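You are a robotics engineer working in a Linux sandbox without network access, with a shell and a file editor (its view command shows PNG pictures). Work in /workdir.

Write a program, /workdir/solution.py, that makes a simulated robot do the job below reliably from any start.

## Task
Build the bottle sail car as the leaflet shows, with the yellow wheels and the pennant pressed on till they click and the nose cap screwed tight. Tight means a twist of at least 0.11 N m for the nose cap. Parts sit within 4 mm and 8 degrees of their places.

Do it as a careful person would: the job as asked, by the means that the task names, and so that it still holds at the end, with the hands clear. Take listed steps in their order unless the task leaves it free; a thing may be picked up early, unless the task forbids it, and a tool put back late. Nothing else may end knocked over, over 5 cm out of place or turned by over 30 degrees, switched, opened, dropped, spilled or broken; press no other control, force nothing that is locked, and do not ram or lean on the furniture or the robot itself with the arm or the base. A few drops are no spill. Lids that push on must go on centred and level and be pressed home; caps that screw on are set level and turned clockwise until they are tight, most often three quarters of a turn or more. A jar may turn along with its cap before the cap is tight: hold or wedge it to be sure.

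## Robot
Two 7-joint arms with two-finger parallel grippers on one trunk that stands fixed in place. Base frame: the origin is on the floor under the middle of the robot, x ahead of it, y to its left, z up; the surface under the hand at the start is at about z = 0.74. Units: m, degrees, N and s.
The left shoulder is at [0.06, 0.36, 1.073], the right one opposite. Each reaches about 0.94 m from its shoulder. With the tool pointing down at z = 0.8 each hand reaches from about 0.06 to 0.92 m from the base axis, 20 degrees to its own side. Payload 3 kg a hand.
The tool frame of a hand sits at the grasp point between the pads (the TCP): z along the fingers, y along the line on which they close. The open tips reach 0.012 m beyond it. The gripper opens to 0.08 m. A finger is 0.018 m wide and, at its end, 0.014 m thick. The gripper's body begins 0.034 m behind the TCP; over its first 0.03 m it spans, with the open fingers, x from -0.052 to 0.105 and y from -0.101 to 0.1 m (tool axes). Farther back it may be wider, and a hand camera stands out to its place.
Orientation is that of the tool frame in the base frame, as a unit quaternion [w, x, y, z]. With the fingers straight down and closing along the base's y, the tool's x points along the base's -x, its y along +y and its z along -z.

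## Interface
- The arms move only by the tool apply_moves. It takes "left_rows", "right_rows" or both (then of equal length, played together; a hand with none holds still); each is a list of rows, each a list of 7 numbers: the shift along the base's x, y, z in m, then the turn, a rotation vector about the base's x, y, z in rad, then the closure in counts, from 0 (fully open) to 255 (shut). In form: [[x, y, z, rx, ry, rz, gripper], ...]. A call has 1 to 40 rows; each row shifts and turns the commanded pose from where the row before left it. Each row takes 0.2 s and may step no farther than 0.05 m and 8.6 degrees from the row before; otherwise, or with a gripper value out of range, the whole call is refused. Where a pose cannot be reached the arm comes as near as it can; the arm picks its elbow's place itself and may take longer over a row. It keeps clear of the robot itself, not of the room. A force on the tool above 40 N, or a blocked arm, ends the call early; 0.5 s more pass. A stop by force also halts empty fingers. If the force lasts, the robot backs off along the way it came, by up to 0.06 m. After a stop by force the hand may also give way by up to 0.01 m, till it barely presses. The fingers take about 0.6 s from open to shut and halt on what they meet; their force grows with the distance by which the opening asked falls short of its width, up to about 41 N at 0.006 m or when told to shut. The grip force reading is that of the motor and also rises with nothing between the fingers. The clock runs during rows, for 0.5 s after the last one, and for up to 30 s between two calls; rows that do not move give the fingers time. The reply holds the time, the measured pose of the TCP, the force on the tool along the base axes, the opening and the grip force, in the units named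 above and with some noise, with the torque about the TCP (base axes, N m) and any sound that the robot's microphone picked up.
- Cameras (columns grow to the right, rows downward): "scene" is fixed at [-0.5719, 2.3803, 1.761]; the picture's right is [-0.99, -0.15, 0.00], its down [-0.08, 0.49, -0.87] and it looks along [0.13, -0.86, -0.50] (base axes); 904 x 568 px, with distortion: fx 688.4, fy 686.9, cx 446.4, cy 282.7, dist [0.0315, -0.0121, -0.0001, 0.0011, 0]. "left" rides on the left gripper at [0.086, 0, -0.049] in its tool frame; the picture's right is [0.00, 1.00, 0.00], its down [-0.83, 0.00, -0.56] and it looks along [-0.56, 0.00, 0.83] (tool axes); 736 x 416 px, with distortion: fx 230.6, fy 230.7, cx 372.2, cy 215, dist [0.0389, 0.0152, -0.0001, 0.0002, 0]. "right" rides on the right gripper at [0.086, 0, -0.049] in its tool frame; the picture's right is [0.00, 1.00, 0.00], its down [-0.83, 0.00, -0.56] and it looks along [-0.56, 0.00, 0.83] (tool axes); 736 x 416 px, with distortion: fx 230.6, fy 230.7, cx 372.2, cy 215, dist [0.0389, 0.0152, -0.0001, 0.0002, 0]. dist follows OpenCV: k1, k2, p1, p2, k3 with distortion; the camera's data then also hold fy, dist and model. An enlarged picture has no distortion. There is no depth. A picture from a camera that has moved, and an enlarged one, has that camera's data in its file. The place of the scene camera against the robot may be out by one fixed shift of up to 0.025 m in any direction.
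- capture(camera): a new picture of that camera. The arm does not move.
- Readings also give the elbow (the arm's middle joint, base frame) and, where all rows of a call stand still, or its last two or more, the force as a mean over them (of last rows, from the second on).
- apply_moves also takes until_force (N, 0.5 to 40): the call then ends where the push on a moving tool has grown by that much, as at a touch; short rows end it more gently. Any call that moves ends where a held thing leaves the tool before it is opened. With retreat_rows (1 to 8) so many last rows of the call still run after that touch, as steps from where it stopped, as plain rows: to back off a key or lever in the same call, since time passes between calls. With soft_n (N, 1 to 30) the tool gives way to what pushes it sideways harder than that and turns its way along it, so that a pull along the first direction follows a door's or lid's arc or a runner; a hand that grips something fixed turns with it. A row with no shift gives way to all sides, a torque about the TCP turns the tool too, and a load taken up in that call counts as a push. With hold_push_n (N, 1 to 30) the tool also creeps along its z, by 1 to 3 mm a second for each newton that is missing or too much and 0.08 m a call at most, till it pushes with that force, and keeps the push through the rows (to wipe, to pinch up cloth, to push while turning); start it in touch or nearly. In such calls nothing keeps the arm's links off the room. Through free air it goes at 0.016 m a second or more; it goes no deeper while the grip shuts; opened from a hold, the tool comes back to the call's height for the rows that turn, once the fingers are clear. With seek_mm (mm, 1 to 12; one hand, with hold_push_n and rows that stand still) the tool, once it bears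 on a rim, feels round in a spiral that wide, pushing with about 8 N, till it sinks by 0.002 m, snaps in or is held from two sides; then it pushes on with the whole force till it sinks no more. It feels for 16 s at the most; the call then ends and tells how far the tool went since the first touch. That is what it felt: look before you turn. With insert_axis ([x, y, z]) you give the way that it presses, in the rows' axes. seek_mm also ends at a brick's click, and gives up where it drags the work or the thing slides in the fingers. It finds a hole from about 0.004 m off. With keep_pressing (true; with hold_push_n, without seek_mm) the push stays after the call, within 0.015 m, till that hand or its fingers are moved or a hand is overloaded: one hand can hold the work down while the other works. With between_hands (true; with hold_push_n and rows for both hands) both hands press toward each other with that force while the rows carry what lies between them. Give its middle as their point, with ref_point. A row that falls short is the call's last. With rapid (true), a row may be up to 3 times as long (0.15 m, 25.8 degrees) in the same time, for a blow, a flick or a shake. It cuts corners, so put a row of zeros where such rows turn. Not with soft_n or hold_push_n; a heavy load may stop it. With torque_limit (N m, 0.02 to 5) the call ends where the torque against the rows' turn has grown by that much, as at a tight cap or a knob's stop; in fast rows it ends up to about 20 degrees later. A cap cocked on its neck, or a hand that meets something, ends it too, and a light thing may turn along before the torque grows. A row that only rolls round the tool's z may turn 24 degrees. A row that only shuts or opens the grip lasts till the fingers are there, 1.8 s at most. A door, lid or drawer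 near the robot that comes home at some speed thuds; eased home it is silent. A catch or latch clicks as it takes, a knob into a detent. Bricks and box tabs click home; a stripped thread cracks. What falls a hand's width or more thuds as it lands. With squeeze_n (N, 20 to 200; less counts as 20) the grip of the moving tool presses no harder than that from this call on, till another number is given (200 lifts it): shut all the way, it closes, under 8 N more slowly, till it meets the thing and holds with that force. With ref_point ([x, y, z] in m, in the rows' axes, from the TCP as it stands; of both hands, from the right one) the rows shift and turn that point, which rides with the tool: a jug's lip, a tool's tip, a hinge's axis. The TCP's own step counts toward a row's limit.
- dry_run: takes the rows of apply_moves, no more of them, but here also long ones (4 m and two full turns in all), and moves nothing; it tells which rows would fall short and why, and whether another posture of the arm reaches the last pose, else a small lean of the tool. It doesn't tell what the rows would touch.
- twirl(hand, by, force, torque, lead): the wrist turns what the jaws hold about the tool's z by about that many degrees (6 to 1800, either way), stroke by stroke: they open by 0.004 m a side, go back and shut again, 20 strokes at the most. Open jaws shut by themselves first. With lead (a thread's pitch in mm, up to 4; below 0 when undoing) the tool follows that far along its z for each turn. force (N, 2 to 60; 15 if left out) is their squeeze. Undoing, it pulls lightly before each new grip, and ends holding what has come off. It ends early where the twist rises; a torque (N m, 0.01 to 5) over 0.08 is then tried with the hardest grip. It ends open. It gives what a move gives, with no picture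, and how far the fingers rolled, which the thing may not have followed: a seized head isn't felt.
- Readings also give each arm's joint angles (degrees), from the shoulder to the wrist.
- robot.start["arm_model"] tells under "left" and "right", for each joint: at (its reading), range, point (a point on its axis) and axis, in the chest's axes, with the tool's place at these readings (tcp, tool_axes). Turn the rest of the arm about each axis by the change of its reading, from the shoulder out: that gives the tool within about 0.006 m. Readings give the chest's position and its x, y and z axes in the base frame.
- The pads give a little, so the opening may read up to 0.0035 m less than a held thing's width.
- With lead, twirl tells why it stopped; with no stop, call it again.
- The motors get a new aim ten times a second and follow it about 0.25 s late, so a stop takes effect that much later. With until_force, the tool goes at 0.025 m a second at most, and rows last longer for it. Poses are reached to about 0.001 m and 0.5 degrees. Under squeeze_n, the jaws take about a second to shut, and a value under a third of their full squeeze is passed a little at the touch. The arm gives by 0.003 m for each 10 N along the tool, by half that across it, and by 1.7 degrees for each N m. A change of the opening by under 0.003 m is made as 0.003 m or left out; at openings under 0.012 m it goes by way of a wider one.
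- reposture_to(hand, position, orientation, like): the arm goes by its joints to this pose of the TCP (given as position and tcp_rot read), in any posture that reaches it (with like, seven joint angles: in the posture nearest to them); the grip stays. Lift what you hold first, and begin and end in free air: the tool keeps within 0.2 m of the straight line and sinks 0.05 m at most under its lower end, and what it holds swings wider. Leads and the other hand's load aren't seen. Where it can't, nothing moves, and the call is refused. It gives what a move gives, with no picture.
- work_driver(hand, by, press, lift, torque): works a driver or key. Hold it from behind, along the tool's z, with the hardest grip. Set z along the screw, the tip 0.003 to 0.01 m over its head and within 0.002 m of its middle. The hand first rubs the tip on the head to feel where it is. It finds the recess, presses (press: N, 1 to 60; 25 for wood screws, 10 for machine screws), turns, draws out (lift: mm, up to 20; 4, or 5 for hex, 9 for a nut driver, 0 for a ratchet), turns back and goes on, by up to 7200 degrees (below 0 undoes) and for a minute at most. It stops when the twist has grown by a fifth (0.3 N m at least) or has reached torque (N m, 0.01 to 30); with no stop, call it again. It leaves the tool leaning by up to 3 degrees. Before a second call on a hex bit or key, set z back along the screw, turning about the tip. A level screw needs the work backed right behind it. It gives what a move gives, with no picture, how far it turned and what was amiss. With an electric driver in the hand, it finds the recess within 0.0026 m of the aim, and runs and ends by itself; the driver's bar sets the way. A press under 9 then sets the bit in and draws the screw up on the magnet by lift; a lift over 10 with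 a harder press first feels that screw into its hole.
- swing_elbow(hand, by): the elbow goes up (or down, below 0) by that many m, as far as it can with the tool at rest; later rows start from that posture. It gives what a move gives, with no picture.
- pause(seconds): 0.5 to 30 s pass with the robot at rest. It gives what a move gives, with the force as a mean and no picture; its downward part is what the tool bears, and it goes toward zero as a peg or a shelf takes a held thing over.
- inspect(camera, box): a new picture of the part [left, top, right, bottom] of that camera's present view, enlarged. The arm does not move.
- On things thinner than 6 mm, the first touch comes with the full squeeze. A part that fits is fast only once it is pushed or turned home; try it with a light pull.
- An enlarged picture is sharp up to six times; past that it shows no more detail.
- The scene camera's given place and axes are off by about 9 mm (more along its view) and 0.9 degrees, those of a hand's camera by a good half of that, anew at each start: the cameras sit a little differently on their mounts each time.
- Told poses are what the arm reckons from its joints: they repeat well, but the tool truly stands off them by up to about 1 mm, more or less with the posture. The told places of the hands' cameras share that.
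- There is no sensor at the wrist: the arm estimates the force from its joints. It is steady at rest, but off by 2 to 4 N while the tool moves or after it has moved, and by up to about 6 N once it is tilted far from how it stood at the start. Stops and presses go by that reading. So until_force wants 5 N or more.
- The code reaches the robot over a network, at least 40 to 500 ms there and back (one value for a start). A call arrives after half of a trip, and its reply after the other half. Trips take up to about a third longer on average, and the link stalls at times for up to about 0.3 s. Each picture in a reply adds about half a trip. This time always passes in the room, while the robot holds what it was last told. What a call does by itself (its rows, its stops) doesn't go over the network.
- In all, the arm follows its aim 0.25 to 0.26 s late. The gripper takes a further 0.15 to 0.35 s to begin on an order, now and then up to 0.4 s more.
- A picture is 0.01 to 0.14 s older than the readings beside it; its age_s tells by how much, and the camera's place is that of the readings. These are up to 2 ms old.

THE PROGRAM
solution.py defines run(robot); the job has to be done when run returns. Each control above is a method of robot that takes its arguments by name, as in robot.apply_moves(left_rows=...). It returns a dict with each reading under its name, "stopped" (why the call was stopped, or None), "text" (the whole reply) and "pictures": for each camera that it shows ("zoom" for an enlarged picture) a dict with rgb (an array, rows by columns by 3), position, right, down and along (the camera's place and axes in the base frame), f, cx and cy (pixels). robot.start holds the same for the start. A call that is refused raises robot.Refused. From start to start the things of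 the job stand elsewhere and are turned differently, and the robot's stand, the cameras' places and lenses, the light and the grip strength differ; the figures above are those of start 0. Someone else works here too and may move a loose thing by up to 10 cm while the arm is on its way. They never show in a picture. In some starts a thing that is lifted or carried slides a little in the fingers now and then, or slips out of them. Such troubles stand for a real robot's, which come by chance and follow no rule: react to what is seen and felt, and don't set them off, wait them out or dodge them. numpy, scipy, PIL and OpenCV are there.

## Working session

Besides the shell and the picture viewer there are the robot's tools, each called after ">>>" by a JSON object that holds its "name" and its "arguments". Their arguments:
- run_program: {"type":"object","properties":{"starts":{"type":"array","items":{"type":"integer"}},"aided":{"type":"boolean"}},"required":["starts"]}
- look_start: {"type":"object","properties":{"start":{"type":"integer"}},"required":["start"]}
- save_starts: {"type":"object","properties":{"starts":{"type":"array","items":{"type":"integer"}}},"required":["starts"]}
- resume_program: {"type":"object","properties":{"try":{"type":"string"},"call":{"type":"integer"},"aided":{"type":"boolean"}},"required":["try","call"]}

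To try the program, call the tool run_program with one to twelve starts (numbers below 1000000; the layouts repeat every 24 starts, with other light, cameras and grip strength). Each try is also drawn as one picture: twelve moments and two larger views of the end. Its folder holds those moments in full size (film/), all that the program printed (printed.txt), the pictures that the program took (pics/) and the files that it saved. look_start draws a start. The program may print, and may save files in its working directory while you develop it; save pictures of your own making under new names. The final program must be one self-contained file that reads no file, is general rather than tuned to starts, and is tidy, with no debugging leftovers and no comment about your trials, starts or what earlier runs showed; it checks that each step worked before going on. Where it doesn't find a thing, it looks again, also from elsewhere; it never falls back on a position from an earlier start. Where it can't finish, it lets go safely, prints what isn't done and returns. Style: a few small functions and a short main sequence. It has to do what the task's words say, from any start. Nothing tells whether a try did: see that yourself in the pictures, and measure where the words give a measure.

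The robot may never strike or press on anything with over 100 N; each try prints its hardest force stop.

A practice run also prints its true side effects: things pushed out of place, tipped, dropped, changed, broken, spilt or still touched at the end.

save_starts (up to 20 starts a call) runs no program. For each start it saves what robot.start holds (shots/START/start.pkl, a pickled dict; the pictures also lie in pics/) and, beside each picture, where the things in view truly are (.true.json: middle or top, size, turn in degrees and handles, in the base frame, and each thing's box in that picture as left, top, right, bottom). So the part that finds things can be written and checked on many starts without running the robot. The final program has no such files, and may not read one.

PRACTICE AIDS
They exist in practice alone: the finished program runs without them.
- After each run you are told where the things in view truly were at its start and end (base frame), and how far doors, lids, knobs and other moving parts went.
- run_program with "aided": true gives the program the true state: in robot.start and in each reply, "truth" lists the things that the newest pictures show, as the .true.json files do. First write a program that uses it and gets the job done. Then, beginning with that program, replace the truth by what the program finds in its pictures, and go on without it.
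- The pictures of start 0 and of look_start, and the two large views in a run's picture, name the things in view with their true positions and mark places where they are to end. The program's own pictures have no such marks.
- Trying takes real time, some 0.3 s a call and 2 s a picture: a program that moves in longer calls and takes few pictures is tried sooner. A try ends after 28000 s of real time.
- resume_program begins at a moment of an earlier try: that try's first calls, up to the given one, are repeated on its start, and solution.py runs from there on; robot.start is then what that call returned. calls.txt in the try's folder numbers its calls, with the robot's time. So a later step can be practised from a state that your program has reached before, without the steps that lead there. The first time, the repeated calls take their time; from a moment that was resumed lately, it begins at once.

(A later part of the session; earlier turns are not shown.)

```bash
cd /workdir && cat src/h_handling.py && cat src/g_finding.py
```

```text
# ---------------------------------------------------------------- handling

def grasp(plan, thing):
    """Shuts the jaws on a thing. Tells False if a close look shows that the plan has to be made anew."""
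    hand, expected, opening = plan.hand, thing.pose, min(80, plan.width + plan.opening)
    if not hand.other.gripping:
        park(hand.other)
    hand.set_jaws(opening)
    travel(hand, plan.start @ shift(z=-45))
    measure([hand] + [hand.other] * (thing is hand.other.held), family(thing))
    if max(misfit(thing, expected) / (4, 4)) > 1:
        return False
    tool = spun_like(thing.kind, thing.pose, expected) @ inv(expected) @ plan.start
    thin = thing.carrier is None and np.ptp(thing.corners[:, 2]) < 6  # then the fingertips have to touch the floor
    hand.go(tool @ shift(z=-20))
    hand.go(shift(z=-3 * thin) @ tool, 4, until_force=8)
    if gap_between(hand.pose, tool)[0] > 3.5 or not hand.pinch(thing.kind, plan.width):
        hand.set_jaws(opening)
        hand.go(tool @ shift(z=-45), 10)
        hand.shunned.append(tool)
        thing.vague = True
        raise Trouble(f"the jaws did not get round the {thing.kind.name}")
    return True


def way_off(cell, thing):
    """The shift that takes a thing clear of where it lies, or of the seat that it is stuck in."""
    if not isinstance(thing.carrier, Thing):
        return 42 * Z * (thing.carrier is None)
    seat = cell.next_seat
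    return (seat.stroke + 12 - standing(cell, thing, seat)[0]) * way_out(cell, seat)


def take(plan, thing):
    """Takes a thing up, or from the other hand. Tells False if the plan has to be made anew."""
    hand, carrier = plan.hand, thing.carrier
    if carrier is hand:
        return True
    if not grasp(plan, thing):
        return False
    lifted = shift(*way_off(hand.cell, thing)) @ hand.pose
    thing.ride(hand)
    thing.vague = False
    if carrier is hand.other:
        let_go(carrier, 7)
        park(carrier)
    elif hand.go(lifted, 8):
        raise Trouble(f"the {thing.kind.name} did not come up")
    expected = thing.pose
    measure([hand], [thing])
    return max(misfit(thing, expected) / (5, 6)) < 1


def let_go(hand, opening=12):
    """Opens the jaws and draws the hand back."""
    if hand.held:
        hand.held.ride(None)
    hand.way_back = None
    hand.set_jaws(min(80, hand.width + opening))
    hand.go(hand.pose @ shift(z=-45), 10)


def put(plan, thing):
    """Sets a held thing down."""
    hand = plan.hand
    travel(hand, shift(z=30) @ tool_for(thing, plan.goal, plan.end))
    measure([hand], [thing])
    tool = tool_for(thing, plan.goal, hand.pose)
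    tips = moved(tool, hand_skin(round(hand.width + 12)))
    tool[2, 3] += max(0, 3 - (tips[:, 2] - hand.cell.floor(tips)).min())
    hand.follow(line(hand.pose, shift(z=5) @ tool, 5) + line(shift(z=5) @ tool, shift(z=-0.5) @ tool, 2), until_force=7)
    let_go(hand)
    measure([hand], [thing])


def lower(hand):
    """Lowers the held thing, however it lies in the hand, till it touches the table, and lets go of it."""
    cell, thing = hand.cell, hand.held
    spots = [] if thing is cell.car else stops_for(cell, thing, thing.kind.stops, near=thing.middle[:2])[:6]
    for _, spot in spots:
        above = shift(*(moved(spot, thing.kind.middle) - thing.middle)[:2]) @ hand.pose
        if legs := route(hand, above):
            travel(hand, above, legs)
            break
    hand.go(shift(z=TABLE - moved(hand.pose, hand_skin(80))[:, 2].min()) @ hand.pose, 4, until_force=6)
    let_go(hand)
    thing.pose, thing.vague = settled(cell, thing, thing.pose), True


def nudge(cell, thing):
    """Pushes a thing that can't be gripped where it lies towards more room."""
    plan = plan_nudge(cell, thing)
    if not plan.hand:
        thing.vague = True
        raise NoRoom(f"the {thing.kind.name} can't be reached")
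    hand = plan.hand
    park(hand.other)
    hand.set_jaws(0)
    travel(hand, shift(z=45) @ plan.start)
    hand.shunned.append(plan.start)
    if not hand.go(plan.start, 4, until_force=7):
        hand.go(plan.end, 4, until_force=7)
    hand.go(shift(*10 * unit(place_of(plan.start) - place_of(plan.end)) + 50 * Z) @ hand.pose, 10)
    hand.set_jaws(80)
    cell.lose(thing)
    survey(cell)


def starts_for(cell, thing):
    """The reaches from which a thing can be taken where it is, with less room round the fingers if need be."""
    busy = next((Stance(hand.pose, hand.posture, hand.width + 7) for hand in cell.hands if hand.held), None)
    for opening in (OPENING, NARROW):
        reaches = [Reach(hand, thing, thing.pose, opening, way=way_off(cell, thing), beside=busy)
                   for hand in cell.free_hands]
        if thing.carrier in cell.hands:
            return [Holding(thing.carrier)] + reaches
        if feasible(reaches):
            return reaches
    return []


def next_move(cell, thing, starts, ends):
    """The next move that brings a thing nearer to one of the ends: its name and its plan."""
    if (plan := plan_grip(starts, ends)).hand:
        return "straight", plan
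    if not feasible(ends):
        raise NoRoom(f"there is no room to place the {thing.kind.name}")
    firsts = starts[:1] if thing.carrier in cell.hands else starts
    spare = all(hand.held in (None, thing) for hand in cell.hands)
    if (plan := plan_regrip(cell, thing, firsts, ends)).hand:
        return "set down", plan
    if spare and (plan := plan_meeting(cell, thing, firsts, ends)).hand:
        return "hold up", plan
    stops = handy_stops(cell, thing, ends)
    if (plan := plan_grip(starts, stops)).hand:
        return "set down", plan
    if spare and (plan := plan_meeting(cell, thing, firsts, stops)).hand:
        return "hold up", plan
    return "set down", plan_rest(cell, thing, firsts)


def prepare(cell, thing, wanted):
    """Moves a thing on till one grip brings it straight to one of the wanted reaches. Returns the plan for that."""
    for _ in range(9):
        if thing.vague and thing.carrier is None:
            study(cell, thing)
        starts, ends = starts_for(cell, thing), [end for end in wanted() if end.hand.held in (None, thing)]
        name, plan = next_move(cell, thing, starts, ends) if starts else (None, Plan(np.inf))
        if name == "straight":
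            return plan
        if not plan.hand:
            if thing.carrier or len(cell.free_hands) < 2:
                break
            nudge(cell, thing)
        elif take(plan, thing):
            if name == "hold up":
                travel(plan.hand, tool_for(thing, plan.goal, plan.end))
                measure([plan.hand], [thing])
            else:
                put(plan, thing)
    if thing.carrier in cell.hands:
        lower(thing.carrier)
    raise Trouble(f"no grip on the {thing.kind.name} serves")


def fetch(cell, thing, wanted):
    """Gets a thing into a hand with a grip that suits one of the wanted reaches."""
    for _ in range(5):
        plan = prepare(cell, thing, wanted)
        if take(plan, thing):
            return plan
    raise Trouble(f"the {thing.kind.name} keeps shifting")


def move(cell, thing, poses):
    """Sets a thing down in the handiest of some poses."""
    put(fetch(cell, thing, lambda: [Reach(hand, thing, pose) for hand in cell.hands for pose in poses]), thing)


def make_room(cell, names, yaw):
    """Chooses where the car is to stand for some steps and clears that place.

    Returns the car's pose there, and the room that is taken up.
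    """
    pose, area, in_way = plan_work_place(cell, [SEATS[name] for name in names], yaw)
    for thing in in_way:
        near = (thing.middle[:2] + (MIDDLE[0], np.copysign(450, thing.middle[1] - pose[1, 3]))) / 2
        up = max(thing.kind.stops, key=lambda up: unit(up) @ thing.pose[2, :3])
        move(cell, thing, [spot for _, spot in stops_for(cell, thing, [up], near=near, keep_out=area)[:8]])
    return pose, area


def station(cell, names, yaw):
    """Has the car stand where there is room for some steps."""
    pose, _ = make_room(cell, names, yaw)
    if max(gap_between(swung(cell.car.pose, Z, Z), pose) / (25, 4)) > 1 or cell.car.pose[2, 2] < 0.9:
        move(cell, cell.car, [settled(cell, cell.car, pose)])


def hold(hand, thing, like, partner=None, motion=np.eye(4)):
    """Takes hold of a part of the car, with a tool pose like one that is given in the chassis' frame.

    There has to be room for a motion of the car, and after it for the end of the other hand's plan.
    """
    beside = partner and Stance(inv(motion) @ partner.end, partner.hand.arm.solve(partner.end)[0][0], partner.width)
    for _ in range(3):
        reach = Reach(hand, thing, thing.pose, OPENING, hand.cell.car.pose @ like, 0 * Z, [motion], beside=beside)
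        plan = plan_grip([reach], [reach])
        if plan.hand and grasp(plan, thing):
            return
    raise NoRoom(f"the {thing.kind.name} can't be held")


# ---------------------------------------------------------------- finding

def lattice(xs, ys, z):
    return np.stack(np.broadcast_arrays(*np.meshgrid(xs, ys, indexing="ij"), z), axis=-1)


def balance(hand):
    """Sets a camera's gains so that the table's top has its own tint and a middling brightness."""
    view = hand.view()
    rgb = view.sample(view.rgb, lattice(range(600, 1000, 8), hand.eye[1] + np.arange(-300, 300, 8), TABLE))
    rgb = rgb[np.ptp(rgb, axis=-1) < 0.3 * rgb.max(axis=-1)]
    hand.gains = hand.gains * TABLE_TINT / np.median(rgb, axis=0)


def find_table(cell, views):
    """Finds the table's near edge and its ends by the strip of wood along that edge."""
    ys, best = np.arange(-1100, 1100, 10.0), 0
    for yaw in np.arange(-8, 8.1, 0.5):
        grid = moved(turn(z=yaw), lattice(np.arange(380, 720, 2.0), ys, TABLE - 6))
        rgb = np.array([view.sample(view.rgb, grid) for view in views])
        warmth = (rgb[..., 0] - rgb[..., 2]) / (rgb.sum(axis=-1) + 0.05)
        strip = (warmth - np.maximum(np.roll(warmth, 7, axis=1), np.roll(warmth, -7, axis=1))).max(axis=0)
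        strip = np.max([np.roll(strip, k, axis=0) for k in range(-2, 3)], axis=0).clip(0, 0.05)
        row = strip.sum(axis=1).argmax()
        if strip[row].sum() > best:
            best, run = strip[row].sum(), np.cumsum(strip[row] - 0.012)
            last = (run - np.minimum.accumulate(run)).argmax()
            first = run[:last + 1].argmin()
            cell.table = turn(z=yaw) @ shift(380 + 2 * row, (ys[first] + ys[last]) / 2)
            cell.table_half = (ys[last] - ys[first]) / 2


def find_leaflet(cell, views):
    """Finds the leaflet: a slanting sheet that is brighter than the table round its foot."""
    rim = [(0, y, 0) for y in range(-200, 201, 20)] + [(z / 2, y, z) for z in range(20, 120, 20) for y in (-212, 212)]
    inward = np.array([(5, 0, 10) if z == 0 else (0, -np.sign(y) * 10, 0) for _, y, z in rim])
    seen = [evidence(cell, view, "paper", 1) for view in views]
    places, best = lattice(range(650, 1250, 8), range(-400, 400, 8), TABLE).reshape(-1, 1, 3), (0, None)
    for yaw in range(-39, 40, 3):
        inner, outer = (places + moved(turn(z=yaw), rim + side * inward) for side in (0.7, -1.5))
        scores = sum((view.sample(image, inner).clip(0) * view.sample(-image, outer).clip(0)).mean(axis=1)
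                     for view, image in zip(views, seen))
        if scores.max() > best[0]:
            best = scores.max(), shift(*places[scores.argmax(), 0]) @ turn(z=yaw)
    if best[0] > 0.04:
        cell.things.append(Thing(LEAFLET, best[1]))


def evidence(cell, view, colour, shrink):
    """How pixels speak for (up to 0.5) or against a colour; 0 where hands or known things account for them."""
    known = [body for thing in cell.things for body in thing.bodies() if body[0].colour in (colour, "paper")]
    covered = cv2.dilate(view.paint(view.blockers + known, shrink), np.ones((3, 3)), iterations=1 + (shrink == 1))
    return (cv2.resize(view.mask(colour), covered.shape[::-1], interpolation=cv2.INTER_AREA) - 0.5) * (1 - covered)


def patches(cell, views, colour):
    """The places on the table where a colour shows, the largest first, each with the hand that saw it."""
    found = []
    for hand, view in zip(cell.hands, views):
        shown = (evidence(cell, view, colour, 1) > 0).astype(np.uint8)
        _, _, stats, middles = cv2.connectedComponentsWithStats(shown)
        for size, middle in zip(stats[1:, cv2.CC_STAT_AREA], middles[1:]):
            place = view.at_height(middle, TABLE + 40)
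            if size > 3 and min(cell.inset(place)) > -20 and place[0] < 1100:
                found.append((size * view.scale(place) ** 0.5 * hand.sees(place), hand, place))
    return [each[1:] for each in sorted(found, key=lambda each: -each[0])]


def guesses(cell, thing, up, view, place):
    """The two likeliest poses in which a thing, resting so, would account for the colour seen round a place."""
    kind, shrink, found = thing.kind, 4, []
    pad = int(min(0.4 * kind.radius + 8, 45) * view.scale(place) / shrink) + 1
    seen, pixel = np.pad(evidence(cell, view, kind.colour, shrink), pad), view.pixels(place)
    rest = settled(cell, thing, swung(np.eye(4), up, Z))
    height, margin = moved(rest, kind.spot)[2] - cell.floor(moved(rest, kind.middle)), 25 * (up is kind.stand)

    def stood(yaw, pixel):
        spot = view.at_height(pixel, cell.floor(view.at_height(pixel, TABLE + 4 + height), margin) + height)
        return shift(*spot) @ turn(z=yaw) @ shift(*-moved(rest, kind.spot)) @ rest

    for yaw in range(0, 1 if kind.spins and abs(up[2]) == 1 else 180 if kind is BOARD else 360, 15):
        thing.pose = stood(yaw, pixel)
        shape = view.paint([body for each in cell.group(thing) for body in each.bodies()], shrink, kind.colour)
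        _, overlap, _, corner = cv2.minMaxLoc(cv2.matchTemplate(seen, shape, cv2.TM_CCORR))
        thing.pose = stood(yaw, pixel + shrink * (np.array(corner) - pad))
        if overlap > 1 and min(cell.inset(thing.middle)) > 20 and (up is not kind.stand or holder_of(cell, thing)):
            found.append((overlap * Match(view, thing, 3, thing.bodies()).support() ** 2, thing.pose))
    return sorted(found, key=lambda each: -each[0])[:2]


def holder_of(cell, thing):
    """The holder, in a list, if the thing is posed as it would stand in one."""
    kind = thing.kind
    if kind.holder and cell.floor(thing.middle, 25) > TABLE and angle_between(thing.pose[2, :3], kind.stand) < 8:
        return [Thing(kind.holder, swung(thing.pose, kind.stand, Z))]
    return []


def ways_to_lie(kind, leaning):
    """The directions of a part that may point up, with their odds: on a level floor, or else leaning on something."""
    ups = kind.stops + kind.falls
    if not leaning:
        return [(up, 0.8 if rank else 1) for rank, up in enumerate([kind.stand] * bool(kind.holder) + ups)]
    tilted = np.array([unit(turn(*25 * axis)[:3, :3] @ up) for up in ups for axis in (X, -X, Y, -Y, Z, -Z)
                       if abs(unit(up) @ axis) < 0.9])
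    if kind.spins:
        tilted = np.c_[-np.hypot(*tilted[:, :2].T), 0 * tilted[:, 1], tilted[:, 2]]
    return [(up, 0.75) for up in np.unique(tilted.round(1), axis=0)]


def tell_ends(cell, cap, views):
    """Turns the cap's model so that its dark hollow is at the right end. Tells whether the views showed that."""
    facing = [unit(place_of(view.camera) - cap.middle) @ cap.pose[:3, 2] for view in views]
    best, flip = np.abs(facing).argmax(), shift(*2 * CAP.middle) @ turn(x=180)
    if abs(facing[best]) < 0.35:
        return False
    hollow = Thing(CAP, cap.pose @ flip if facing[best] > 0 else cap.pose)
    fit({hollow: doubt(hollow)[:2]}, views, cell.things, (2,), (), TRUED)
    if (Match(views[best], hollow, 1, hollow.bodies()).hits("dark").mean() > 0.45) == (facing[best] > 0):
        cap.pose = cap.pose @ flip
        fit({cap: doubt(cap)[:2]}, views, cell.things, (2,), (), TRUED)
    return True


def recognise(cell, things, place, views, helper=None):
    """If one of the things shows at a place, gives it its pose and returns it. A helper hand may add its view."""
    fitted, loose, play = [], [], np.max([hand.play for hand in cell.hands], axis=0)
    for leaning in (False, True):
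        for thing in {thing.kind: thing for thing in things}.values():
            found = [(merit * odds ** 5, odds, pose) for up, odds in ways_to_lie(thing.kind, leaning)
                     for merit, pose in guesses(cell, thing, up, views[0], place)]
            for _, odds, thing.pose in sorted(found, key=lambda each: -each[0])[:6 if leaning else 4]:
                holder = holder_of(cell, thing)
                if helper and not fitted and helper.sees(thing.middle):
                    loose = [helper.view(thing.middle, 1.4 * thing.kind.radius + 35)]
                size = FLAT if thing.kind is BOARD else LEANING if leaning else RESTING
                support, hits = fit({thing: (shift(*thing.middle), size)}, views + loose, cell.things + holder, (3, 10),
                                    loose, play, LEANING if size is RESTING and not holder else None)
                fitted.append((support * odds, share_of(hits[0]), thing, thing.pose))
        if not fitted:
            return None
        _, share, thing, thing.pose = max(fitted, key=lambda each: each[0])
        if share > 0.7 or thing.kind is BOARD or holder_of(cell, thing):
            break
    level = min(angle_between(up, thing.pose[2, :3]) for up in thing.kind.stops + thing.kind.falls) < 4
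    thing.vague = not holder_of(cell, thing) and (share < 0.75 or not level and not thing.kind.spins or leaning)
    thing.vague |= thing.kind is CAP and not tell_ends(cell, thing, views)
    new = all(np.linalg.norm(other.middle - thing.middle) > 30 for other in cell.all(thing.kind))
    return thing if new and shows(views[0], thing, cell.things + holder_of(cell, thing)) else None


def lodges(cell, part):
    """Tells whether a part that was lost near its seat is stuck somewhere on the way in. If so, it rides there."""
    seat, car = cell.next_seat, cell.car
    if not (seat and part.kind is seat.kind and car in cell.things and len(cell.group(car)) == len(cell.built)
            and np.linalg.norm(part.middle - car.middle) < 300):
        return False
    home, way, base = cell.seat_pose(seat), way_out(cell, seat), cell.built[seat.base]
    poses = [shift(*out * way) @ home @ turn(z=spin) for out in np.arange(0, seat.stroke + 1, 3)
             for spin in range(0, 360 if seat.base == "mast" else 1, 20)]
    for hand in [hand for hand in cell.hands if hand.sees(place_of(home))]:
        view = hand.view(np.vstack([moved(pose, part.kind.envelope.corners) for pose in poses]))
        pose = max(poses, key=lambda pose: Match(view, Thing(part.kind, pose), 3, base.bodies()).support())
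        part.ride(base)
        part.pose = pose
        fit({part: (pose, 2 * doubt(part)[2])}, [view], cell.things, (3, 8), (), hand.play)
        if shows(view, part, cell.things, 0.65):
            part.pose = pose
            return True
        part.ride(None)
    return False


def find(cell, colour, views):
    """Looks for the lost things of one colour in both hands' pictures of the table, and takes note of them."""
    for part in [part for part in cell.lost if part.kind.colour == colour]:
        if lodges(cell, part):
            cell.note(part)
    tried = []
    while (things := [thing for thing in cell.lost if thing.kind.colour == colour]) and len(tried) < 7:
        untried = [(hand, place) for hand, place in patches(cell, views, colour)
                   if all(seer is not hand or np.linalg.norm(place - spot) > 15 for seer, spot in tried)]
        if not untried:
            break
        tried.append(untried[0])
        hand, place = untried[0]
        close = hand.view(place, 1.4 * max(thing.kind.radius for thing in things) + 15)
        if thing := recognise(cell, things, place, [close], hand.other):
            cell.note(thing)
            cell.things += holder_of(cell, thing)


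def study(cell, thing):
    """Finds anew how a loose thing lies, from close by and from two sides."""
    before, place, reach, views = thing.pose, moved(thing.pose, thing.kind.spot), 1.2 * thing.kind.radius + 20, []
    for hand in sorted(cell.free_hands, key=lambda hand: np.linalg.norm(hand.eye - place)):
        while len(views) < 2 and take_vantage(hand, place, 150 + reach, elevations=(45, 65), targets=[thing],
                                              avoid=[place_of(view.camera) for view in views]):
            views.append(hand.view(place, reach))
    cell.lose(thing)
    views.sort(key=lambda view: -evidence(cell, view, thing.kind.colour, 4).clip(0).sum())
    if not (views and recognise(cell, [thing], place, views)):
        thing.pose = before
        if not any(shows(view, thing, cell.things) for view in views):
            raise Trouble(f"the {thing.kind.name} can't be made out")
    cell.note(thing)
    thing.vague = False


def still_there(cell, thing):
    """Checks on a thing from afar, and follows it if it has shifted a little."""
    before = thing.pose
    for hand in sorted(cell.hands, key=lambda hand: np.linalg.norm(hand.eye - thing.middle)):
        if hand.sees(thing.middle):
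            view = hand.view(thing.corners)
            fit({thing: doubt(thing)[:2]}, [view], cell.things, (3, 8), (), hand.play)
            found = shows(view, thing, cell.things)
            if not found or max(misfit(thing, before)) < 4:
                thing.pose = before
            if found:
                return True
    return False


def survey(cell, kit=KIT):
    """Checks on the loose things and looks for lost ones, from one lookout after another."""
    for lookout in LOOKOUTS:
        for hand in cell.hands:
            park(hand, lookout)
        for thing in [thing for thing in cell.things if thing.kind in kit[2:] and thing.carrier not in cell.hands]:
            loose = thing is cell.car or thing not in cell.built.values()
            if lookout is LOOKOUTS[0] and loose and not still_there(cell, thing):
                cell.lose(thing)
        colours = [kind.colour for kind in kit if any(thing.kind is kind for thing in cell.lost)]
        views = [hand.view() for hand in cell.hands if colours]
        for colour in dict.fromkeys(colours):
            find(cell, colour, views)
        if not any(thing.kind in kit for thing in cell.lost):
            return
    raise Trouble("out of sight: " + ", ".join(thing.kind.name for thing in cell.lost if thing.kind in kit))


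def look_round(cell):
    """Finds the table and the leaflet afresh, and forgets where everything else was."""
    for hand in cell.hands:
        park(hand, LOOKOUTS[1])
        balance(hand)
    for thing in [thing for thing in cell.things if thing.kind in KIT]:
        cell.lose(thing)
    cell.things, views = [], [hand.view() for hand in cell.hands]
    find_table(cell, views)
    find_leaflet(cell, views)


def get_bearings(cell, kit, distances, elevations):
    """Finds the things of a kit, and then calibrates the cameras from some distances and elevations."""
    look_round(cell)
    survey(cell, kit)
    for hand in cell.hands:
        calibrate(hand, distances, elevations)
```

```bash
cd /workdir && cat src/e_planning.py | head -300
```

```text
# ---------------------------------------------------------------- planning

MIDDLE = np.array([600.0, 0.0])  # where both hands reach best
MEETING = (620, 0, 900)  # where one hand takes a thing from the other
OPENING, NARROW = 18, 9  # how much wider than a thing the jaws are when they come to it
LOOKOUTS = [(440, 380, 1080, -20), (440, 380, 1080, 0), (480, 170, 1090, 0), (620, 440, 1090, -50), (760, 400, 1120, -90)]
ELBOW_ROOM = np.repeat([100, 76, 54, 30], [4, 2, 3, 3])  # round each of these balls the robot lets no other arm in
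WALL_ROOM = (80, 95, 110, 125, 72, 72)  # round the balls of the forearm, at the table's ends
STROKE = 40  # how far the cap can be turned at a time above the deck


def arm_balls(arm, posture, tool):
    """The middles of balls along an arm: six for forearm and wrist, and then the hand's."""
    _, (points,), (axes,) = arm.forward(posture[None])
    elbow, wrist = points[3], points[5]
    return np.vstack([wrist + np.outer((0.25, 0.5, 0.75, 1), elbow - wrist), wrist + np.outer((50, -50), axes[5]),
                      moved(tool, [(0, 0, -130), (0, 0, -180), (0, 0, -230), (0, -70, -70), (0, 0, -70), (0, 70, -70)])])


class Room:
    """Tells how far a hand, at some opening and with some load, would be from everything else.

    beside is the stance of the other arm, or None if that arm will be out of the way.
    """

    def __init__(self, hand, width, beside, load=(), ignore=(), extra=()):
        ignore = [*hand.load, *ignore, *(() if beside else hand.other.load)]
        things = [thing for thing in hand.cell.things if thing not in ignore] + list(extra)
        self.hand, self.balls = hand, np.full((len(ELBOW_ROOM), 3), 1e4)
        points = np.vstack([np.zeros(3)] + [thing.skin for thing in things])
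        if beside:
            self.balls = arm_balls(hand.other.arm, beside.posture, beside.pose)
            points = np.vstack([points, moved(beside.pose, hand_skin(round(beside.width)))])
        solids = fingers(round(width)) + HAND_BODY
        solids += [Solid(thing.kind.envelope.corners, pose=inv(hand.pose) @ thing.pose) for thing in load]
        self.corners = np.vstack([solid.corners for solid in solids])
        self.planes = np.vstack([solid.planes for solid in solids])
        self.firsts = np.cumsum([0] + [len(solid.planes) for solid in solids[:-1]])
        self.low, self.high = self.corners.min(axis=0)[:, None] - 30, self.corners.max(axis=0)[:, None] + 30
        self.tree, self.points = cKDTree(points, balanced_tree=False), np.r_[points.T, np.ones((1, len(points)))]

    def at(self, tool, posture):
        corners, balls = moved(tool, self.corners), arm_balls(self.hand.arm, posture, tool)
        cell, arm = self.hand.cell, balls[:6]
        gap = min((corners[:, 2] - cell.floor(corners)).min(), arm[:, 2].min() - TABLE - 62,
                  cell.inset(corners)[1].min() - 10, (cell.inset(arm)[1] - WALL_ROOM).min(),
                  self.tree.query(arm, distance_upper_bound=120)[0].min() - 62,
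                  (np.linalg.norm(balls[:, None] - self.balls, axis=2) - ELBOW_ROOM[:, None] - ELBOW_ROOM).min())
        if gap > 0:
            points = inv(tool)[:3] @ self.points
            points = points[:, ((points > self.low) & (points < self.high)).all(axis=0)]
            heights = np.split(self.planes[:, :3] @ points + self.planes[:, 3:], self.firsts[1:])
            gap = min(gap, *(solid.max(axis=0).min(initial=30) for solid in heights))
        return gap


@functools.lru_cache(None)
def hand_skin(width):
    return np.vstack([solid.skin(7) for solid in fingers(width) + HAND_BODY])


def joint_path(hand, start, posture, goal, goal_posture):
    """Tool poses, a row apart, that take the joints evenly from one posture to another."""
    tools = hand.arm.forward(np.linspace(posture, goal_posture, 80))[0]
    slips = np.linspace(step_between(tools[0], start), step_between(tools[-1], goal), 80)
    path = [start]
    for tool in map(stepped, tools, slips):
        if max(gap_between(path[-1], tool) / (32, 6.3)) > 1:
            path += line(path[-1], tool, 48, 8.4)
    return path[1:] + line(path[-1], goal)


def finer(path, length, angle=8.4):
    """The poses after the first one of a path, with more between them where the steps are longer than given."""
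    return [pose for a, b in zip(path, path[1:]) for pose in line(a, b, length, angle)]


def sunk(room, posture, path, depths, berth):
    """A path with its poses lower by up to some depths, as far as that leaves a berth round the hand."""
    arm, depths = room.hand.arm, np.array(depths, float)
    for i, posture in enumerate(arm.track(posture, path)):
        column = [shift(z=-depth) @ path[i] for depth in np.arange(10, depths[i] + 1, 10)]
        free = itertools.takewhile(lambda each: room.at(*each) > berth + 2, zip(column, arm.track(posture, column)))
        depths[i] = 10 * len(list(free))
    rows = np.arange(len(path))
    depths = (depths + 20 * (np.abs(rows[:, None] - rows) - 1).clip(0)).min(axis=1)
    return [shift(z=-depth) @ pose for depth, pose in zip(depths, path)]


def route(hand, goal):
    """A clear way to a pose: back along the fingers and up as far as need be, across by the joints, and down.

    A load is carried low. The way comes in two legs if the elbow has to be raised before the way down.
    """
    arm, room, ends = hand.arm, Room(hand, hand.width, hand.other, hand.load), np.array([hand.pose, goal])
    gaps = np.minimum([room.at(hand.pose, hand.posture), room.at(goal, arm.solve(goal)[0][0])], 10) - 1

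    def ending(posture, path, berth):
        checks = np.array(finer(path, 20))
        aways = np.linalg.norm(checks[:, None, :2, 3] - ends[:, :2, 3], axis=2)
        margins = (gaps + 0.15 * (aways - 20).clip(0)).min(axis=1).clip(max=berth)
        for tool, posture, margin in zip(checks, arm.track(posture, checks), margins):
            if room.at(tool, posture) < margin:
                return None
        return posture

    def legs(backs, over, berth):
        across, down = finer([ends[0], backs[0], over[0]], 30) + over, over[-1:] + finer([over[-1], backs[1], goal], 30)
        if (posture := ending(hand.posture, across, berth)) is not None:
            sags = hand.sag(posture, down[0]) > SAG
            posture = arm.solve(down[0])[0][0] if sags else posture
            if ending(posture, down, berth) is not None and hand.can_follow(across + down):
                return [across, down] if sags else [across + down]
        return None

    for berth, height, back in itertools.product((22, 6), (0, 30, 80, 150, 230, 320), (0, 50)):
        backs = ends @ shift(z=-back)
        lifts = (backs[:, 2, 3].min() + height - backs[:, 2, 3]).clip(0)
        tops = [shift(z=lift) @ pose for lift, pose in zip(lifts, backs)]
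        (easy,), (strain,) = arm.solve(tops[1], spare=3)
        if np.isinf(strain) or gaps[1] < -3:
            continue
        posture = list(arm.track(hand.posture, finer([ends[0], backs[0], tops[0]], 30)))[-1]
        over = tops[:1] + joint_path(hand, tops[0], posture, tops[1], easy)
        if high := legs(backs, over, berth):
            depths, berth = [lifts[0], *[height] * (len(over) - 2), lifts[1]], min(berth, 14)
            return hand.load and height > 30 and legs(backs, sunk(room, posture, over, depths, berth), berth) or high
    return None


def travel(hand, goal, legs=None):
    """Takes a hand to a pose, slowly if it has a load.

    If there is no way, the other hand makes room, unless it is holding something, or the hand feels its way up.
    """
    legs, other = legs or route(hand, goal), hand.other
    if not legs and not other.gripping and (away := route(other, lookout_pose(other))):
        travel(other, lookout_pose(other), away)
        legs = route(hand, goal)
    if not legs and Room(hand, hand.width, other, hand.load).at(hand.pose, hand.posture) < 0:
        hand.go(shift(z=50) @ hand.pose, 5, until_force=7)
        legs = route(hand, goal)
    stop = None if legs else "there is no clear way"
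    for number, leg in enumerate(legs or ()):
        if number and not stop:
            hand.raise_elbow()
        stop = stop or hand.follow((finer([hand.pose] + leg, 18) if hand.load else leg) + leg[-1:] * 2)
    if stop or max(gap_between(hand.pose, goal) / (4, 2)) > 1:
        hand.shunned.append(goal)
        raise Trouble(f"the {hand.side} hand did not arrive: {stop}")


def lookout_pose(hand, lookout=LOOKOUTS[0]):
    x, y, z, towards = lookout
    return pointing((x, y * hand.outward, z), towards * hand.outward, 10, camera_over=False)


def park(hand, lookout=LOOKOUTS[0]):
    """Takes a hand out of the way, to where its camera overlooks the table."""
    if max(gap_between(hand.pose, lookout_pose(hand, lookout))) > 4:
        travel(hand, lookout_pose(hand, lookout))


def vantages(hand, point, distance, avoid=(), elevations=(30, 45, 65), targets=()):
    """Poses from which the camera sees a point, the best first: unblocked and unlike the eyes to avoid."""
    tools = []
    for azimuth, elevation, off_axis in itertools.product(range(0, 360, 20), elevations, (10, 30, 50)):
        frame = shift(*point) @ turn(z=azimuth) @ turn(y=elevation - 90 + off_axis) @ DOWN
        tools.append(frame @ turn(y=-off_axis) @ shift(z=-distance) @ turn(y=off_axis) @ shift(*-place_of(LENS)))
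    postures, costs = hand.arm.solve(tools)
    eyes = place_of(np.array(tools) @ LENS)
    costs += np.abs(postures - hand.posture).max(axis=1) / 400
    for eye in avoid:
        costs += 2 * ((eyes - point) @ unit(eye - point) / distance) ** 2
    bodies = [body for thing in hand.cell.things if thing not in targets for body in thing.bodies()]
    bodies += [(solid, hand.other.pose) for solid in fingers(round(hand.other.width)) + HAND_BODY]
    marks = point + 8 * np.vstack([np.eye(3), -np.eye(3)[:2]])
    room = Room(hand, hand.width, hand.other, hand.load)
    usable = [i for i in np.argsort(costs)[:60] if costs[i] < np.inf and room.at(tools[i], postures[i]) > 20]
    for i in usable:
        costs[i] += 5 * np.any([solid.hides(moved(inv(pose), eyes[i]), moved(inv(pose), marks))
                                for solid, pose in bodies], axis=0).mean()
    return [tools[i] for i in sorted(usable, key=costs.__getitem__)]


def take_vantage(hand, point, distance, **wishes):
    """Brings the camera to a place from where it sees a point. Tells whether there was one."""
    for tool in vantages(hand, point, distance, **wishes)[:4]:
        if legs := route(hand, tool):
            travel(hand, tool, legs)
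            return True
    return False


Grip = collections.namedtuple("Grip", "tool width cost")
Stance = collections.namedtuple("Stance", "pose posture width")
Plan = collections.namedtuple("Plan", "cost hand width opening start end goal", defaults=(None,) * 6)


@functools.lru_cache(None)
def grips(kind):
    """The ways to hold a part with nothing but the pads touching it: the tool's pose in the part's frame."""
    offsets = np.array([(0, 0), (0, 4), (0, 8), (3, 2), (-3, 2), (6, 7), (-6, 7), (0, 11.5 if kind is FIN else 10)])
    shifts, ways = np.c_[offsets[:, 0], 0 * offsets[:, 0], -offsets[:, 1]], []
    costs = 0.04 * np.abs(offsets).sum(axis=1) + (offsets[:, 1] > 8)
    for (middle, closing, width, cost), tilt, flip in itertools.product(
            kind.pinches, range(0, 360, 10), (0,) if kind.spins else (0, 180)):
        tool = shift(*middle) @ swung(np.eye(4), Y, closing) @ turn(y=tilt) @ turn(z=flip)
        clear, skin = np.ones(len(shifts), bool), moved(inv(tool), kind.skin)
        for solid in fingers(width + 4) + HAND_BODY:
            near = skin[solid.distance(skin) < 14]
            clear[clear] = (solid.distance(near - shifts[clear, None]) > 1.4).all(axis=1)
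        ways += [Grip(tool @ shift(*shifts[i]), width, cost + costs[i]) for i in np.flatnonzero(clear)]
    return ways


def grips_on(thing):
    """The ways to hold a thing. If it is in a hand, the last one is the way it is held."""
    if not isinstance(thing.carrier, Hand):
        return grips(thing.kind)
    tool = inv(thing.offset)
    spin = turn(z=90 - heading(tool[:, 1])) if thing.kind.spins else np.eye(4)
    return grips(thing.kind) + [Grip(spin @ tool, round(thing.carrier.width + 1), 0)]


def alike_poses(kind, pose):
    """The poses in which a part would look and sit the same."""
    if not kind.spins:
        return np.array([pose])
    level = heading(pose[2, :2]) if abs(pose[2, 2]) < 0.99 else 0
    return np.array([pose @ turn(z=level + spin) for spin in range(0, 360, 15)])


def apart(poses, pose):
    """The distances and the angles between many poses and one."""
    cosines = ((poses[..., :3, :3] * pose[:3, :3]).sum(axis=(-2, -1)) - 1) / 2
    return np.linalg.norm(place_of(poses) - place_of(pose), axis=-1), np.degrees(np.arccos(cosines.clip(-1, 1)))


def shyness(poses, shunned):
    """An extra cost for poses that are near ones where something went wrong."""
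    return sum(1.5 * (distances < 60) * (angles < 14) for distances, angles in (apart(poses, pose) for pose in shunned))


def posed(group, pose):
    """Copies of some things, moved together so that the first one is in a pose."""
    return [Thing(thing.kind, pose @ inv(group[0].pose) @ thing.pose) for thing in group]


class Reach:
    """What it costs to have a hand on a thing at some pose, for each of the thing's grips.

    There the jaws are wider than the thing by opening, and the tool is near the pose like, if that is given.
    The empty hand comes and goes along its fingers, the thing along way, and there has to be room for some more
    motions. The car may by then be in car_pose, and the other arm in the stance beside.
    """

    def __init__(self, hand, thing, pose, opening=OPENING, like=None, way=45 * Z, motions=(), car_pose=None,
                 beside=None, cost=0.0):
        self.hand, self.pose, self.opening, self.grips = hand, pose, opening, grips_on(thing)
        self.motions = [shift(*share * way) for share in (0.25, 0.55, 1) if way.any()] + list(motions)
        tools = np.array([grip.tool for grip in self.grips])[:, None]
        self.tools, cost = alike_poses(thing.kind, pose)[None] @ tools, cost + shyness(tools, thing.shunned)
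        tilts = np.degrees(np.arccos(-self.tools[..., 2, 2].clip(-1, 1)))
        corners = np.vstack([solid.corners for solid in fingers(min(grip.width for grip in self.grips)) + HAND_BODY])
        usable = (tilts < 95) & ((self.tools[..., 2, :3] @ corners.T).min(axis=2) + self.tools[..., 2, 3] > TABLE)
        costs = cost + 0.3 * (tilts / 45) ** 2 + 2 * self.tools[..., 2, 1] ** 2 + shyness(self.tools, hand.shunned)
        costs += (hand.outward * (250 * self.tools[..., 1, 2] - self.tools[..., 1, 3]) / 170).clip(0)  # wrist across
        if like is not None:
            distances, angles = apart(self.tools, like)
            usable, costs = usable & (distances < 14) & (angles < 17), costs + (angles / 12) ** 2
        elif beside is None and hand.other.held not in (None, thing):
            beside = hand.other
        self.costs, self.unsolved = np.where(usable, costs, np.inf), usable
        self.postures, self.spare = np.zeros((*tilts.shape, 7)), [7] * 6 + [13 if like is None else 7]
        group, car = hand.cell.group(thing), [] if car_pose is None else list(hand.cell.built.values())
        self.rooms = functools.lru_cache(None)(lambda width: [
            Room(hand, min(80, width + opening), beside, ignore=group + car, extra=posed(car, car_pose) + there)
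            for there in (posed(group, pose), [])])
        self.best = functools.lru_cache(None)(self.best)

    def least(self, wanted=False):
        """A lower bound on the cost of each grip. For the wanted grips it includes the arm's strain."""
        fresh = self.unsolved & np.reshape(wanted, (-1, 1))
        if fresh.any():
            self.postures[fresh], strains = self.hand.arm.solve(self.tools[fresh], self.spare)
            self.costs[fresh] += strains
            self.unsolved &= ~fresh
        return self.costs.min(axis=1)

    def best(self, index):
        """The cost of a grip with the room round it taken into account, and the tool's pose for it."""
        best, (full, empty) = (np.inf, None), self.rooms(self.grips[index].width)
        for spin in np.argsort(self.costs[index]):
            cost, tool, posture = self.costs[index, spin], self.tools[index, spin], self.postures[index, spin]
            if cost >= best[0]:
                break
            gap = full.at(tool, posture)
```

```bash
cd /workdir && cat src/e_planning.py | tail -n +301; cat ed.py; awk 'length>120{print FILENAME": "FNR}' src/*.py; grep -n '"white"' src/b_parts.py
```

```text
            cost += 0.25 * max(0, 4 - gap)
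            if gap > 0.8 and cost < best[0]:
                poses = [tool @ shift(z=-back) for back in (11, 25, 45)] + [motion @ tool for motion in self.motions]
                checks = list(zip([full] * 3 + [empty] * len(self.motions), poses, self.hand.arm.near(posture, poses)))
                if checks and all(room.at(*where) > 0.8 for room, *where in checks):
                    best = cost, tool
        return best


class Holding:
    """The reach of a hand that has the thing already."""

    def __init__(self, hand):
        self.hand, self.opening, self.grips = hand, 0, grips_on(hand.held)

    def least(self, wanted=False):
        return np.r_[np.full(len(self.grips) - 1, np.inf), 0]

    def best(self, index):
        return 0, self.hand.pose


def plan_grip(starts, ends):
    """The cheapest grip that serves both at one of the starts and at one of the ends."""
    best = Plan(np.inf)
    for start, end in itertools.product(starts, ends):
        if start.hand is not end.hand:
            continue
        own = np.array([grip.cost for grip in start.grips])
        hopeful = own + start.least() + end.least() < best.cost
        hopeful &= own + start.least(hopeful) + end.least() < best.cost
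        bounds = own + start.least() + end.least(hopeful)
        for index in np.argsort(bounds):
            if bounds[index] >= best.cost:
                break
            if start.best(index)[0] < np.inf:
                (first, pick), (second, place) = start.best(index), end.best(index)
                if own[index] + first + second < best.cost:
                    best = Plan(own[index] + first + second, start.hand, start.grips[index].width, start.opening,
                                pick, place, end.pose)
    return best


def feasible(reaches):
    return any(plan_grip([reach], [reach]).hand for reach in reaches)


def group_points(cell, thing):
    """Points on a thing and on all that rides on it, in its own frame."""
    return moved(inv(thing.pose), np.vstack([np.r_[each.corners, each.skin] for each in cell.group(thing)]))


def settled(cell, thing, pose):
    """The pose that a thing takes, with all that rides on it, when it is set on the table like this."""
    points = group_points(cell, thing)
    if len(points) > len(thing.kind.corners) + len(thing.kind.skin):
        planes = ConvexHull(points).equations
        depths = -(planes[:, :3] @ thing.kind.middle + planes[:, 3]) / (planes[:, :3] @ -pose[2, :3]).clip(min=1e-6)
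        pose = swung(pose, planes[depths.argmin(), :3], -Z)
    return shift(z=cell.floor(moved(pose, thing.kind.middle)) - moved(pose, points)[:, 2].min()) @ pose


def footing(cell, feet, others):
    """How much room there is round footprints (the last axis but one) before other points or the table's rim."""
    feet = np.concatenate([feet[..., :2], 0 * feet[..., :1]], axis=-1)
    gaps = cKDTree(others * (1, 1, 0)).query(feet, distance_upper_bound=150)[0]
    edge, ends = cell.inset(feet)
    return np.min([gaps, edge, ends - 70], axis=0).min(axis=-1)


def free_spots(cell, thing, up, yaw, near=MIDDLE, keep_out=np.zeros((0, 3))):
    """Some places, well apart, where a thing can rest turned so with room round it: a cost and the pose."""
    pose = turn(z=yaw) @ swung(np.eye(4), up, Z) @ shift(*-thing.kind.middle)
    points = moved(pose, group_points(cell, thing))
    foot, height = np.unique((points[:, :2] / 12).round(), axis=0) * 12, np.ptp(points[:, 2])
    others = np.vstack([other.skin for other in cell.things if other is not thing and not other.rides(thing)]
                       + [keep_out[keep_out[:, 2] < TABLE + height + 40]])
    places = np.array(list(itertools.product(range(440, 840, 15), range(-600, 700, 15))), float)
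    places = places[np.linalg.norm(places - near, axis=1) < 450]
    gaps, wanted = footing(cell, places[:, None] + foot, others), 60 + height / 2
    costs = np.linalg.norm(places - near, axis=1) / 250 + 1.8 * (1 - gaps / wanted).clip(0)
    costs[gaps < 14] = np.inf
    for _ in range(5):
        if costs.min() < np.inf:
            place = places[costs.argmin()]
            yield costs.min(), settled(cell, thing, shift(*place) @ pose)
            costs[np.linalg.norm(places - place, axis=1) < 70] = np.inf


def stops_for(cell, thing, ups, **wishes):
    """Free spots for a thing, in each way that it can rest and be turned, the best first."""
    stops = [stop for up in ups for yaw in ((0,) if thing.kind.spins and abs(up[2]) == 1 else range(0, 360, 30))
             for stop in free_spots(cell, thing, up, yaw, **wishes)]
    return sorted(stops, key=lambda stop: stop[0])


def plan_regrip(cell, thing, starts, ends):
    """Where to set a thing down on the way, so that it can be taken anew with a grip that suits one of the ends."""
    best = Plan(np.inf)
    for cost, pose in stops_for(cell, thing, thing.kind.stops)[:90]:
        if cost + 1.5 >= best.cost:
            break
        there = [Reach(hand, thing, pose) for hand in {reach.hand for reach in starts + ends}]
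        plan = plan_grip(starts, there)
        if cost + plan.cost < best.cost:
            cost += plan.cost + plan_grip(there, ends).cost
            best = plan._replace(cost=cost) if cost < best.cost else best
    return best


def handy_stops(cell, thing, ends):
    """The reaches at a few places from where a thing can be taken straight to one of the ends."""
    stops = ([Reach(hand, thing, pose) for hand in cell.hands] for _, pose in stops_for(cell, thing, thing.kind.stops)[:90])
    return sum(itertools.islice((there for there in stops if plan_grip(there, ends).hand), 3), [])


def plan_meeting(cell, thing, starts, ends):
    """How to hold a thing up, so that the other hand can take it with a grip that suits one of the ends."""
    best = Plan(np.inf)
    givers = [start for start in starts if any(end.hand is start.hand.other for end in ends)]
    for up, yaw in itertools.product([X, -X, Z, -Z] + [Y, -Y] * (not thing.kind.spins), range(0, 360, 45)):
        pose = shift(*MEETING) @ turn(z=yaw) @ swung(np.eye(4), up, Z) @ shift(*-thing.kind.middle)
        for giver in {start.hand for start in givers}:
            plan = plan_grip(givers, [Reach(giver, thing, pose, 12)])
            if plan.cost + 1 < best.cost:
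                stance = Stance(plan.end, giver.arm.solve(plan.end)[0][0], plan.width + 6)
                cost = plan.cost + plan_grip([Reach(giver.other, thing, pose, way=0 * Z, beside=stance)], ends).cost
                best = plan._replace(cost=cost) if cost < best.cost else best
    return best


def plan_rest(cell, thing, starts, near=MIDDLE):
    """Any place near another where a thing can be set down."""
    for up in thing.kind.stops + thing.kind.falls:
        for _, pose in stops_for(cell, thing, [up], near=near)[:40]:
            plan = plan_grip(starts, [Reach(hand, thing, pose, 12) for hand in {start.hand for start in starts}])
            if plan.hand:
                return plan
    return Plan(np.inf)


def plan_nudge(cell, thing):
    """A level stroke of the shut fingers that pushes a thing to where it has more room."""
    points, middle = thing.skin, moved(thing.pose, thing.kind.spot)
    others = np.vstack([other.skin for other in cell.things if other is not thing and not other.rides(thing)])
    strokes = []
    for towards in range(0, 360, 30):
        way, across = turn(z=towards)[:3, :2].T
        gaps = footing(cell, points + np.multiply.outer((15, 30, 50), way)[:, None], others)
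        cost = np.linalg.norm((middle + 50 * way)[:2] - MIDDLE) / 100 - gaps.clip(max=40).sum() / 30
        path = points[np.abs((points - middle) @ across) < 10]
        behind = middle + (((path - middle) @ way).min() - 18) * way
        heights = np.arange(cell.floor(behind) + 13.3, path[:, 2].max() + 11, 3)
        for hand, spin, tilt, z in itertools.product(cell.hands, range(0, 360, 90), (0, 25), heights):
            start = pointing((*behind[:2], z), towards + spin, tilt)
            strokes.append((cost + (z - TABLE) / 20 + tilt / 50, hand, start, shift(*55 * way) @ start))
    rooms = {hand: [Room(hand, 0, None, ignore=left) for left in ([], [thing])] for hand in cell.hands}
    for cost, hand, start, end in sorted(strokes, key=lambda each: each[0] + shyness(each[2], each[1].shunned)):
        full, empty = rooms[hand]
        if all(empty.at(pose, hand.posture) > 1 for pose in [start] + line(start, end, 10)):
            tools = [start, shift(z=20) @ start, shift(z=45) @ start, end]
            postures, strains = hand.arm.solve(tools)
            if strains.max() < np.inf and all(full.at(*each) > 1 for each in zip(tools[:3], postures)):
                return Plan(cost, hand, start=start, end=end)
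    return Plan(np.inf)


def swings(seat, pose):
    """The motions to both ends of a stroke, if a part is screwed into a seat at that pose."""
    return [pose @ turn(z=side * STROKE / 2) @ inv(pose) for side in (1, -1) if seat.kind is CAP]


def work_tools(cell, seats):
    """The hands' poses at the car while some seats are filled, in the chassis' frame."""
    tools = []
    for seat in seats:
        hand = getattr(cell, seat.side)
        pose = seat.pose if seat.base == "chassis" else SEATS[seat.base].pose @ seat.pose
        motions = [np.eye(4), shift(*(seat.stroke + 20) * pose[:3, 2])] + swings(seat, pose)
        tools += [(hand, motion @ seat.tool) for motion in motions] + [(hand.other, seat.hold)]
        tools += [(hand.other, TIPPED @ seat.hold)] * (seat.kind is AXLE)
    return tools


def stand_of(car):
    """The pose that the car would have, where it is, on all four wheels."""
    return shift(*place_of(car.pose)[:2], TABLE + 21) @ turn(z=heading(car.pose[:3, 0]))


def plan_work_place(cell, seats, yaw):
    """Where the car is to stand while some seats are filled, the room taken up there, and the loose parts in it."""
    tools, car = work_tools(cell, seats), cell.group(cell.car)
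    loose = [thing for thing in cell.things if thing.kind in KIT[3:] and thing not in car and not holder_of(cell, thing)]
    body = box((-100, 100), (-44, 44), (-21, 36)).skin(12)
    area = np.vstack([body + (0, side, 0) for side in (-35, 35)] + [moved(tool, hand_skin(50)) for _, tool in tools])
    present = stand_of(cell.car)
    poses = np.array([shift(x, y, TABLE + 21) @ turn(z=yaw + extra) for x in range(520, 800, 20)
                      for y in range(-160, 200, 20) for extra in range(-30, 31, 15)] + [present])
    gaps = footing(cell, np.array([moved(pose, body[body[:, 2] < -20]) for pose in poses]),
                   np.vstack([thing.skin for thing in cell.things if thing not in loose + car]))
    usable = (gaps > 10) & (cell.floor(place_of(poses)) == TABLE)
    poses, tree = poses[usable], cKDTree(area)
    solved = [hand.arm.solve(poses @ tool) for hand, tool in tools]
    in_way = [[thing for thing in loose if tree.query(moved(inv(pose), thing.corners[::3]), distance_upper_bound=40)[0]
               .min() < 5 + thing.kind.radius / 3] for pose in poses]
    costs = (1 - gaps[usable] / 30).clip(0) + 2 * np.mean([strains for _, strains in solved], axis=0)
    costs += 0.4 * np.array([len(things) for things in in_way]) + 0.8 * (poses != present).any(axis=(1, 2))
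    costs += shyness(poses, cell.shunned)
    rooms = {hand: Room(hand, 60, None, ignore=loose + car) for hand in cell.hands}
    best = np.inf, None
    for i in np.argsort(costs):
        if costs[i] >= best[0]:
            break
        gap = min(rooms[hand].at(poses[i] @ tool, postures[i]) for (hand, tool), (postures, _) in zip(tools, solved))
        if gap > 2:
            best = min(best, (costs[i] + max(0, 1 - gap / 6), i))
    if best[1] is None:
        raise Trouble("there is no place to work on the car")
    return poses[best[1]], moved(poses[best[1]], area), in_way[best[1]]
def sub(f,a,b,n=1):
    import glob
    f=glob.glob(f'/workdir/src/{f}_*.py')[0] if len(f)==1 else f
    s=open(f).read(); assert s.count(a)>=1,(f,a); open(f,'w').write(s.replace(a,b) if n==0 else s.replace(a,b,n))
def cut(f,a,b,new):
    """replace from start of a up to start of b (b None: to the end)"""
    import glob
    f=glob.glob(f'/workdir/src/{f}_*.py')[0] if len(f)==1 else f
    s=open(f).read(); i=s.index(a); j=len(s) if b is None else s.index(b,i+1); open(f,'w').write(s[:i]+new+s[j:])
src/b_parts.py: 64
src/b_parts.py: 75
src/e_planning.py: 8
src/e_planning.py: 19
src/e_planning.py: 413
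src/e_planning.py: 493
src/i_assembly.py: 112
src/i_assembly.py: 292
52:               for z, colour in ((4, "pink"), (23, "white"), (42, "pink"), (61, "white"))]
53:    return stripes + [rod(6.6, 0, 92, "white"), rod(4.3, 92, 92.1, "dark")]
72:              [rod(21.6, 8, 87.5, "orange"), lathe([(18, 0), (21.3, 4), (21.7, 8)], "white"),
73:               lathe([(22, 87.5), (20.8, 93), (12.5, 106)], "white"),
```

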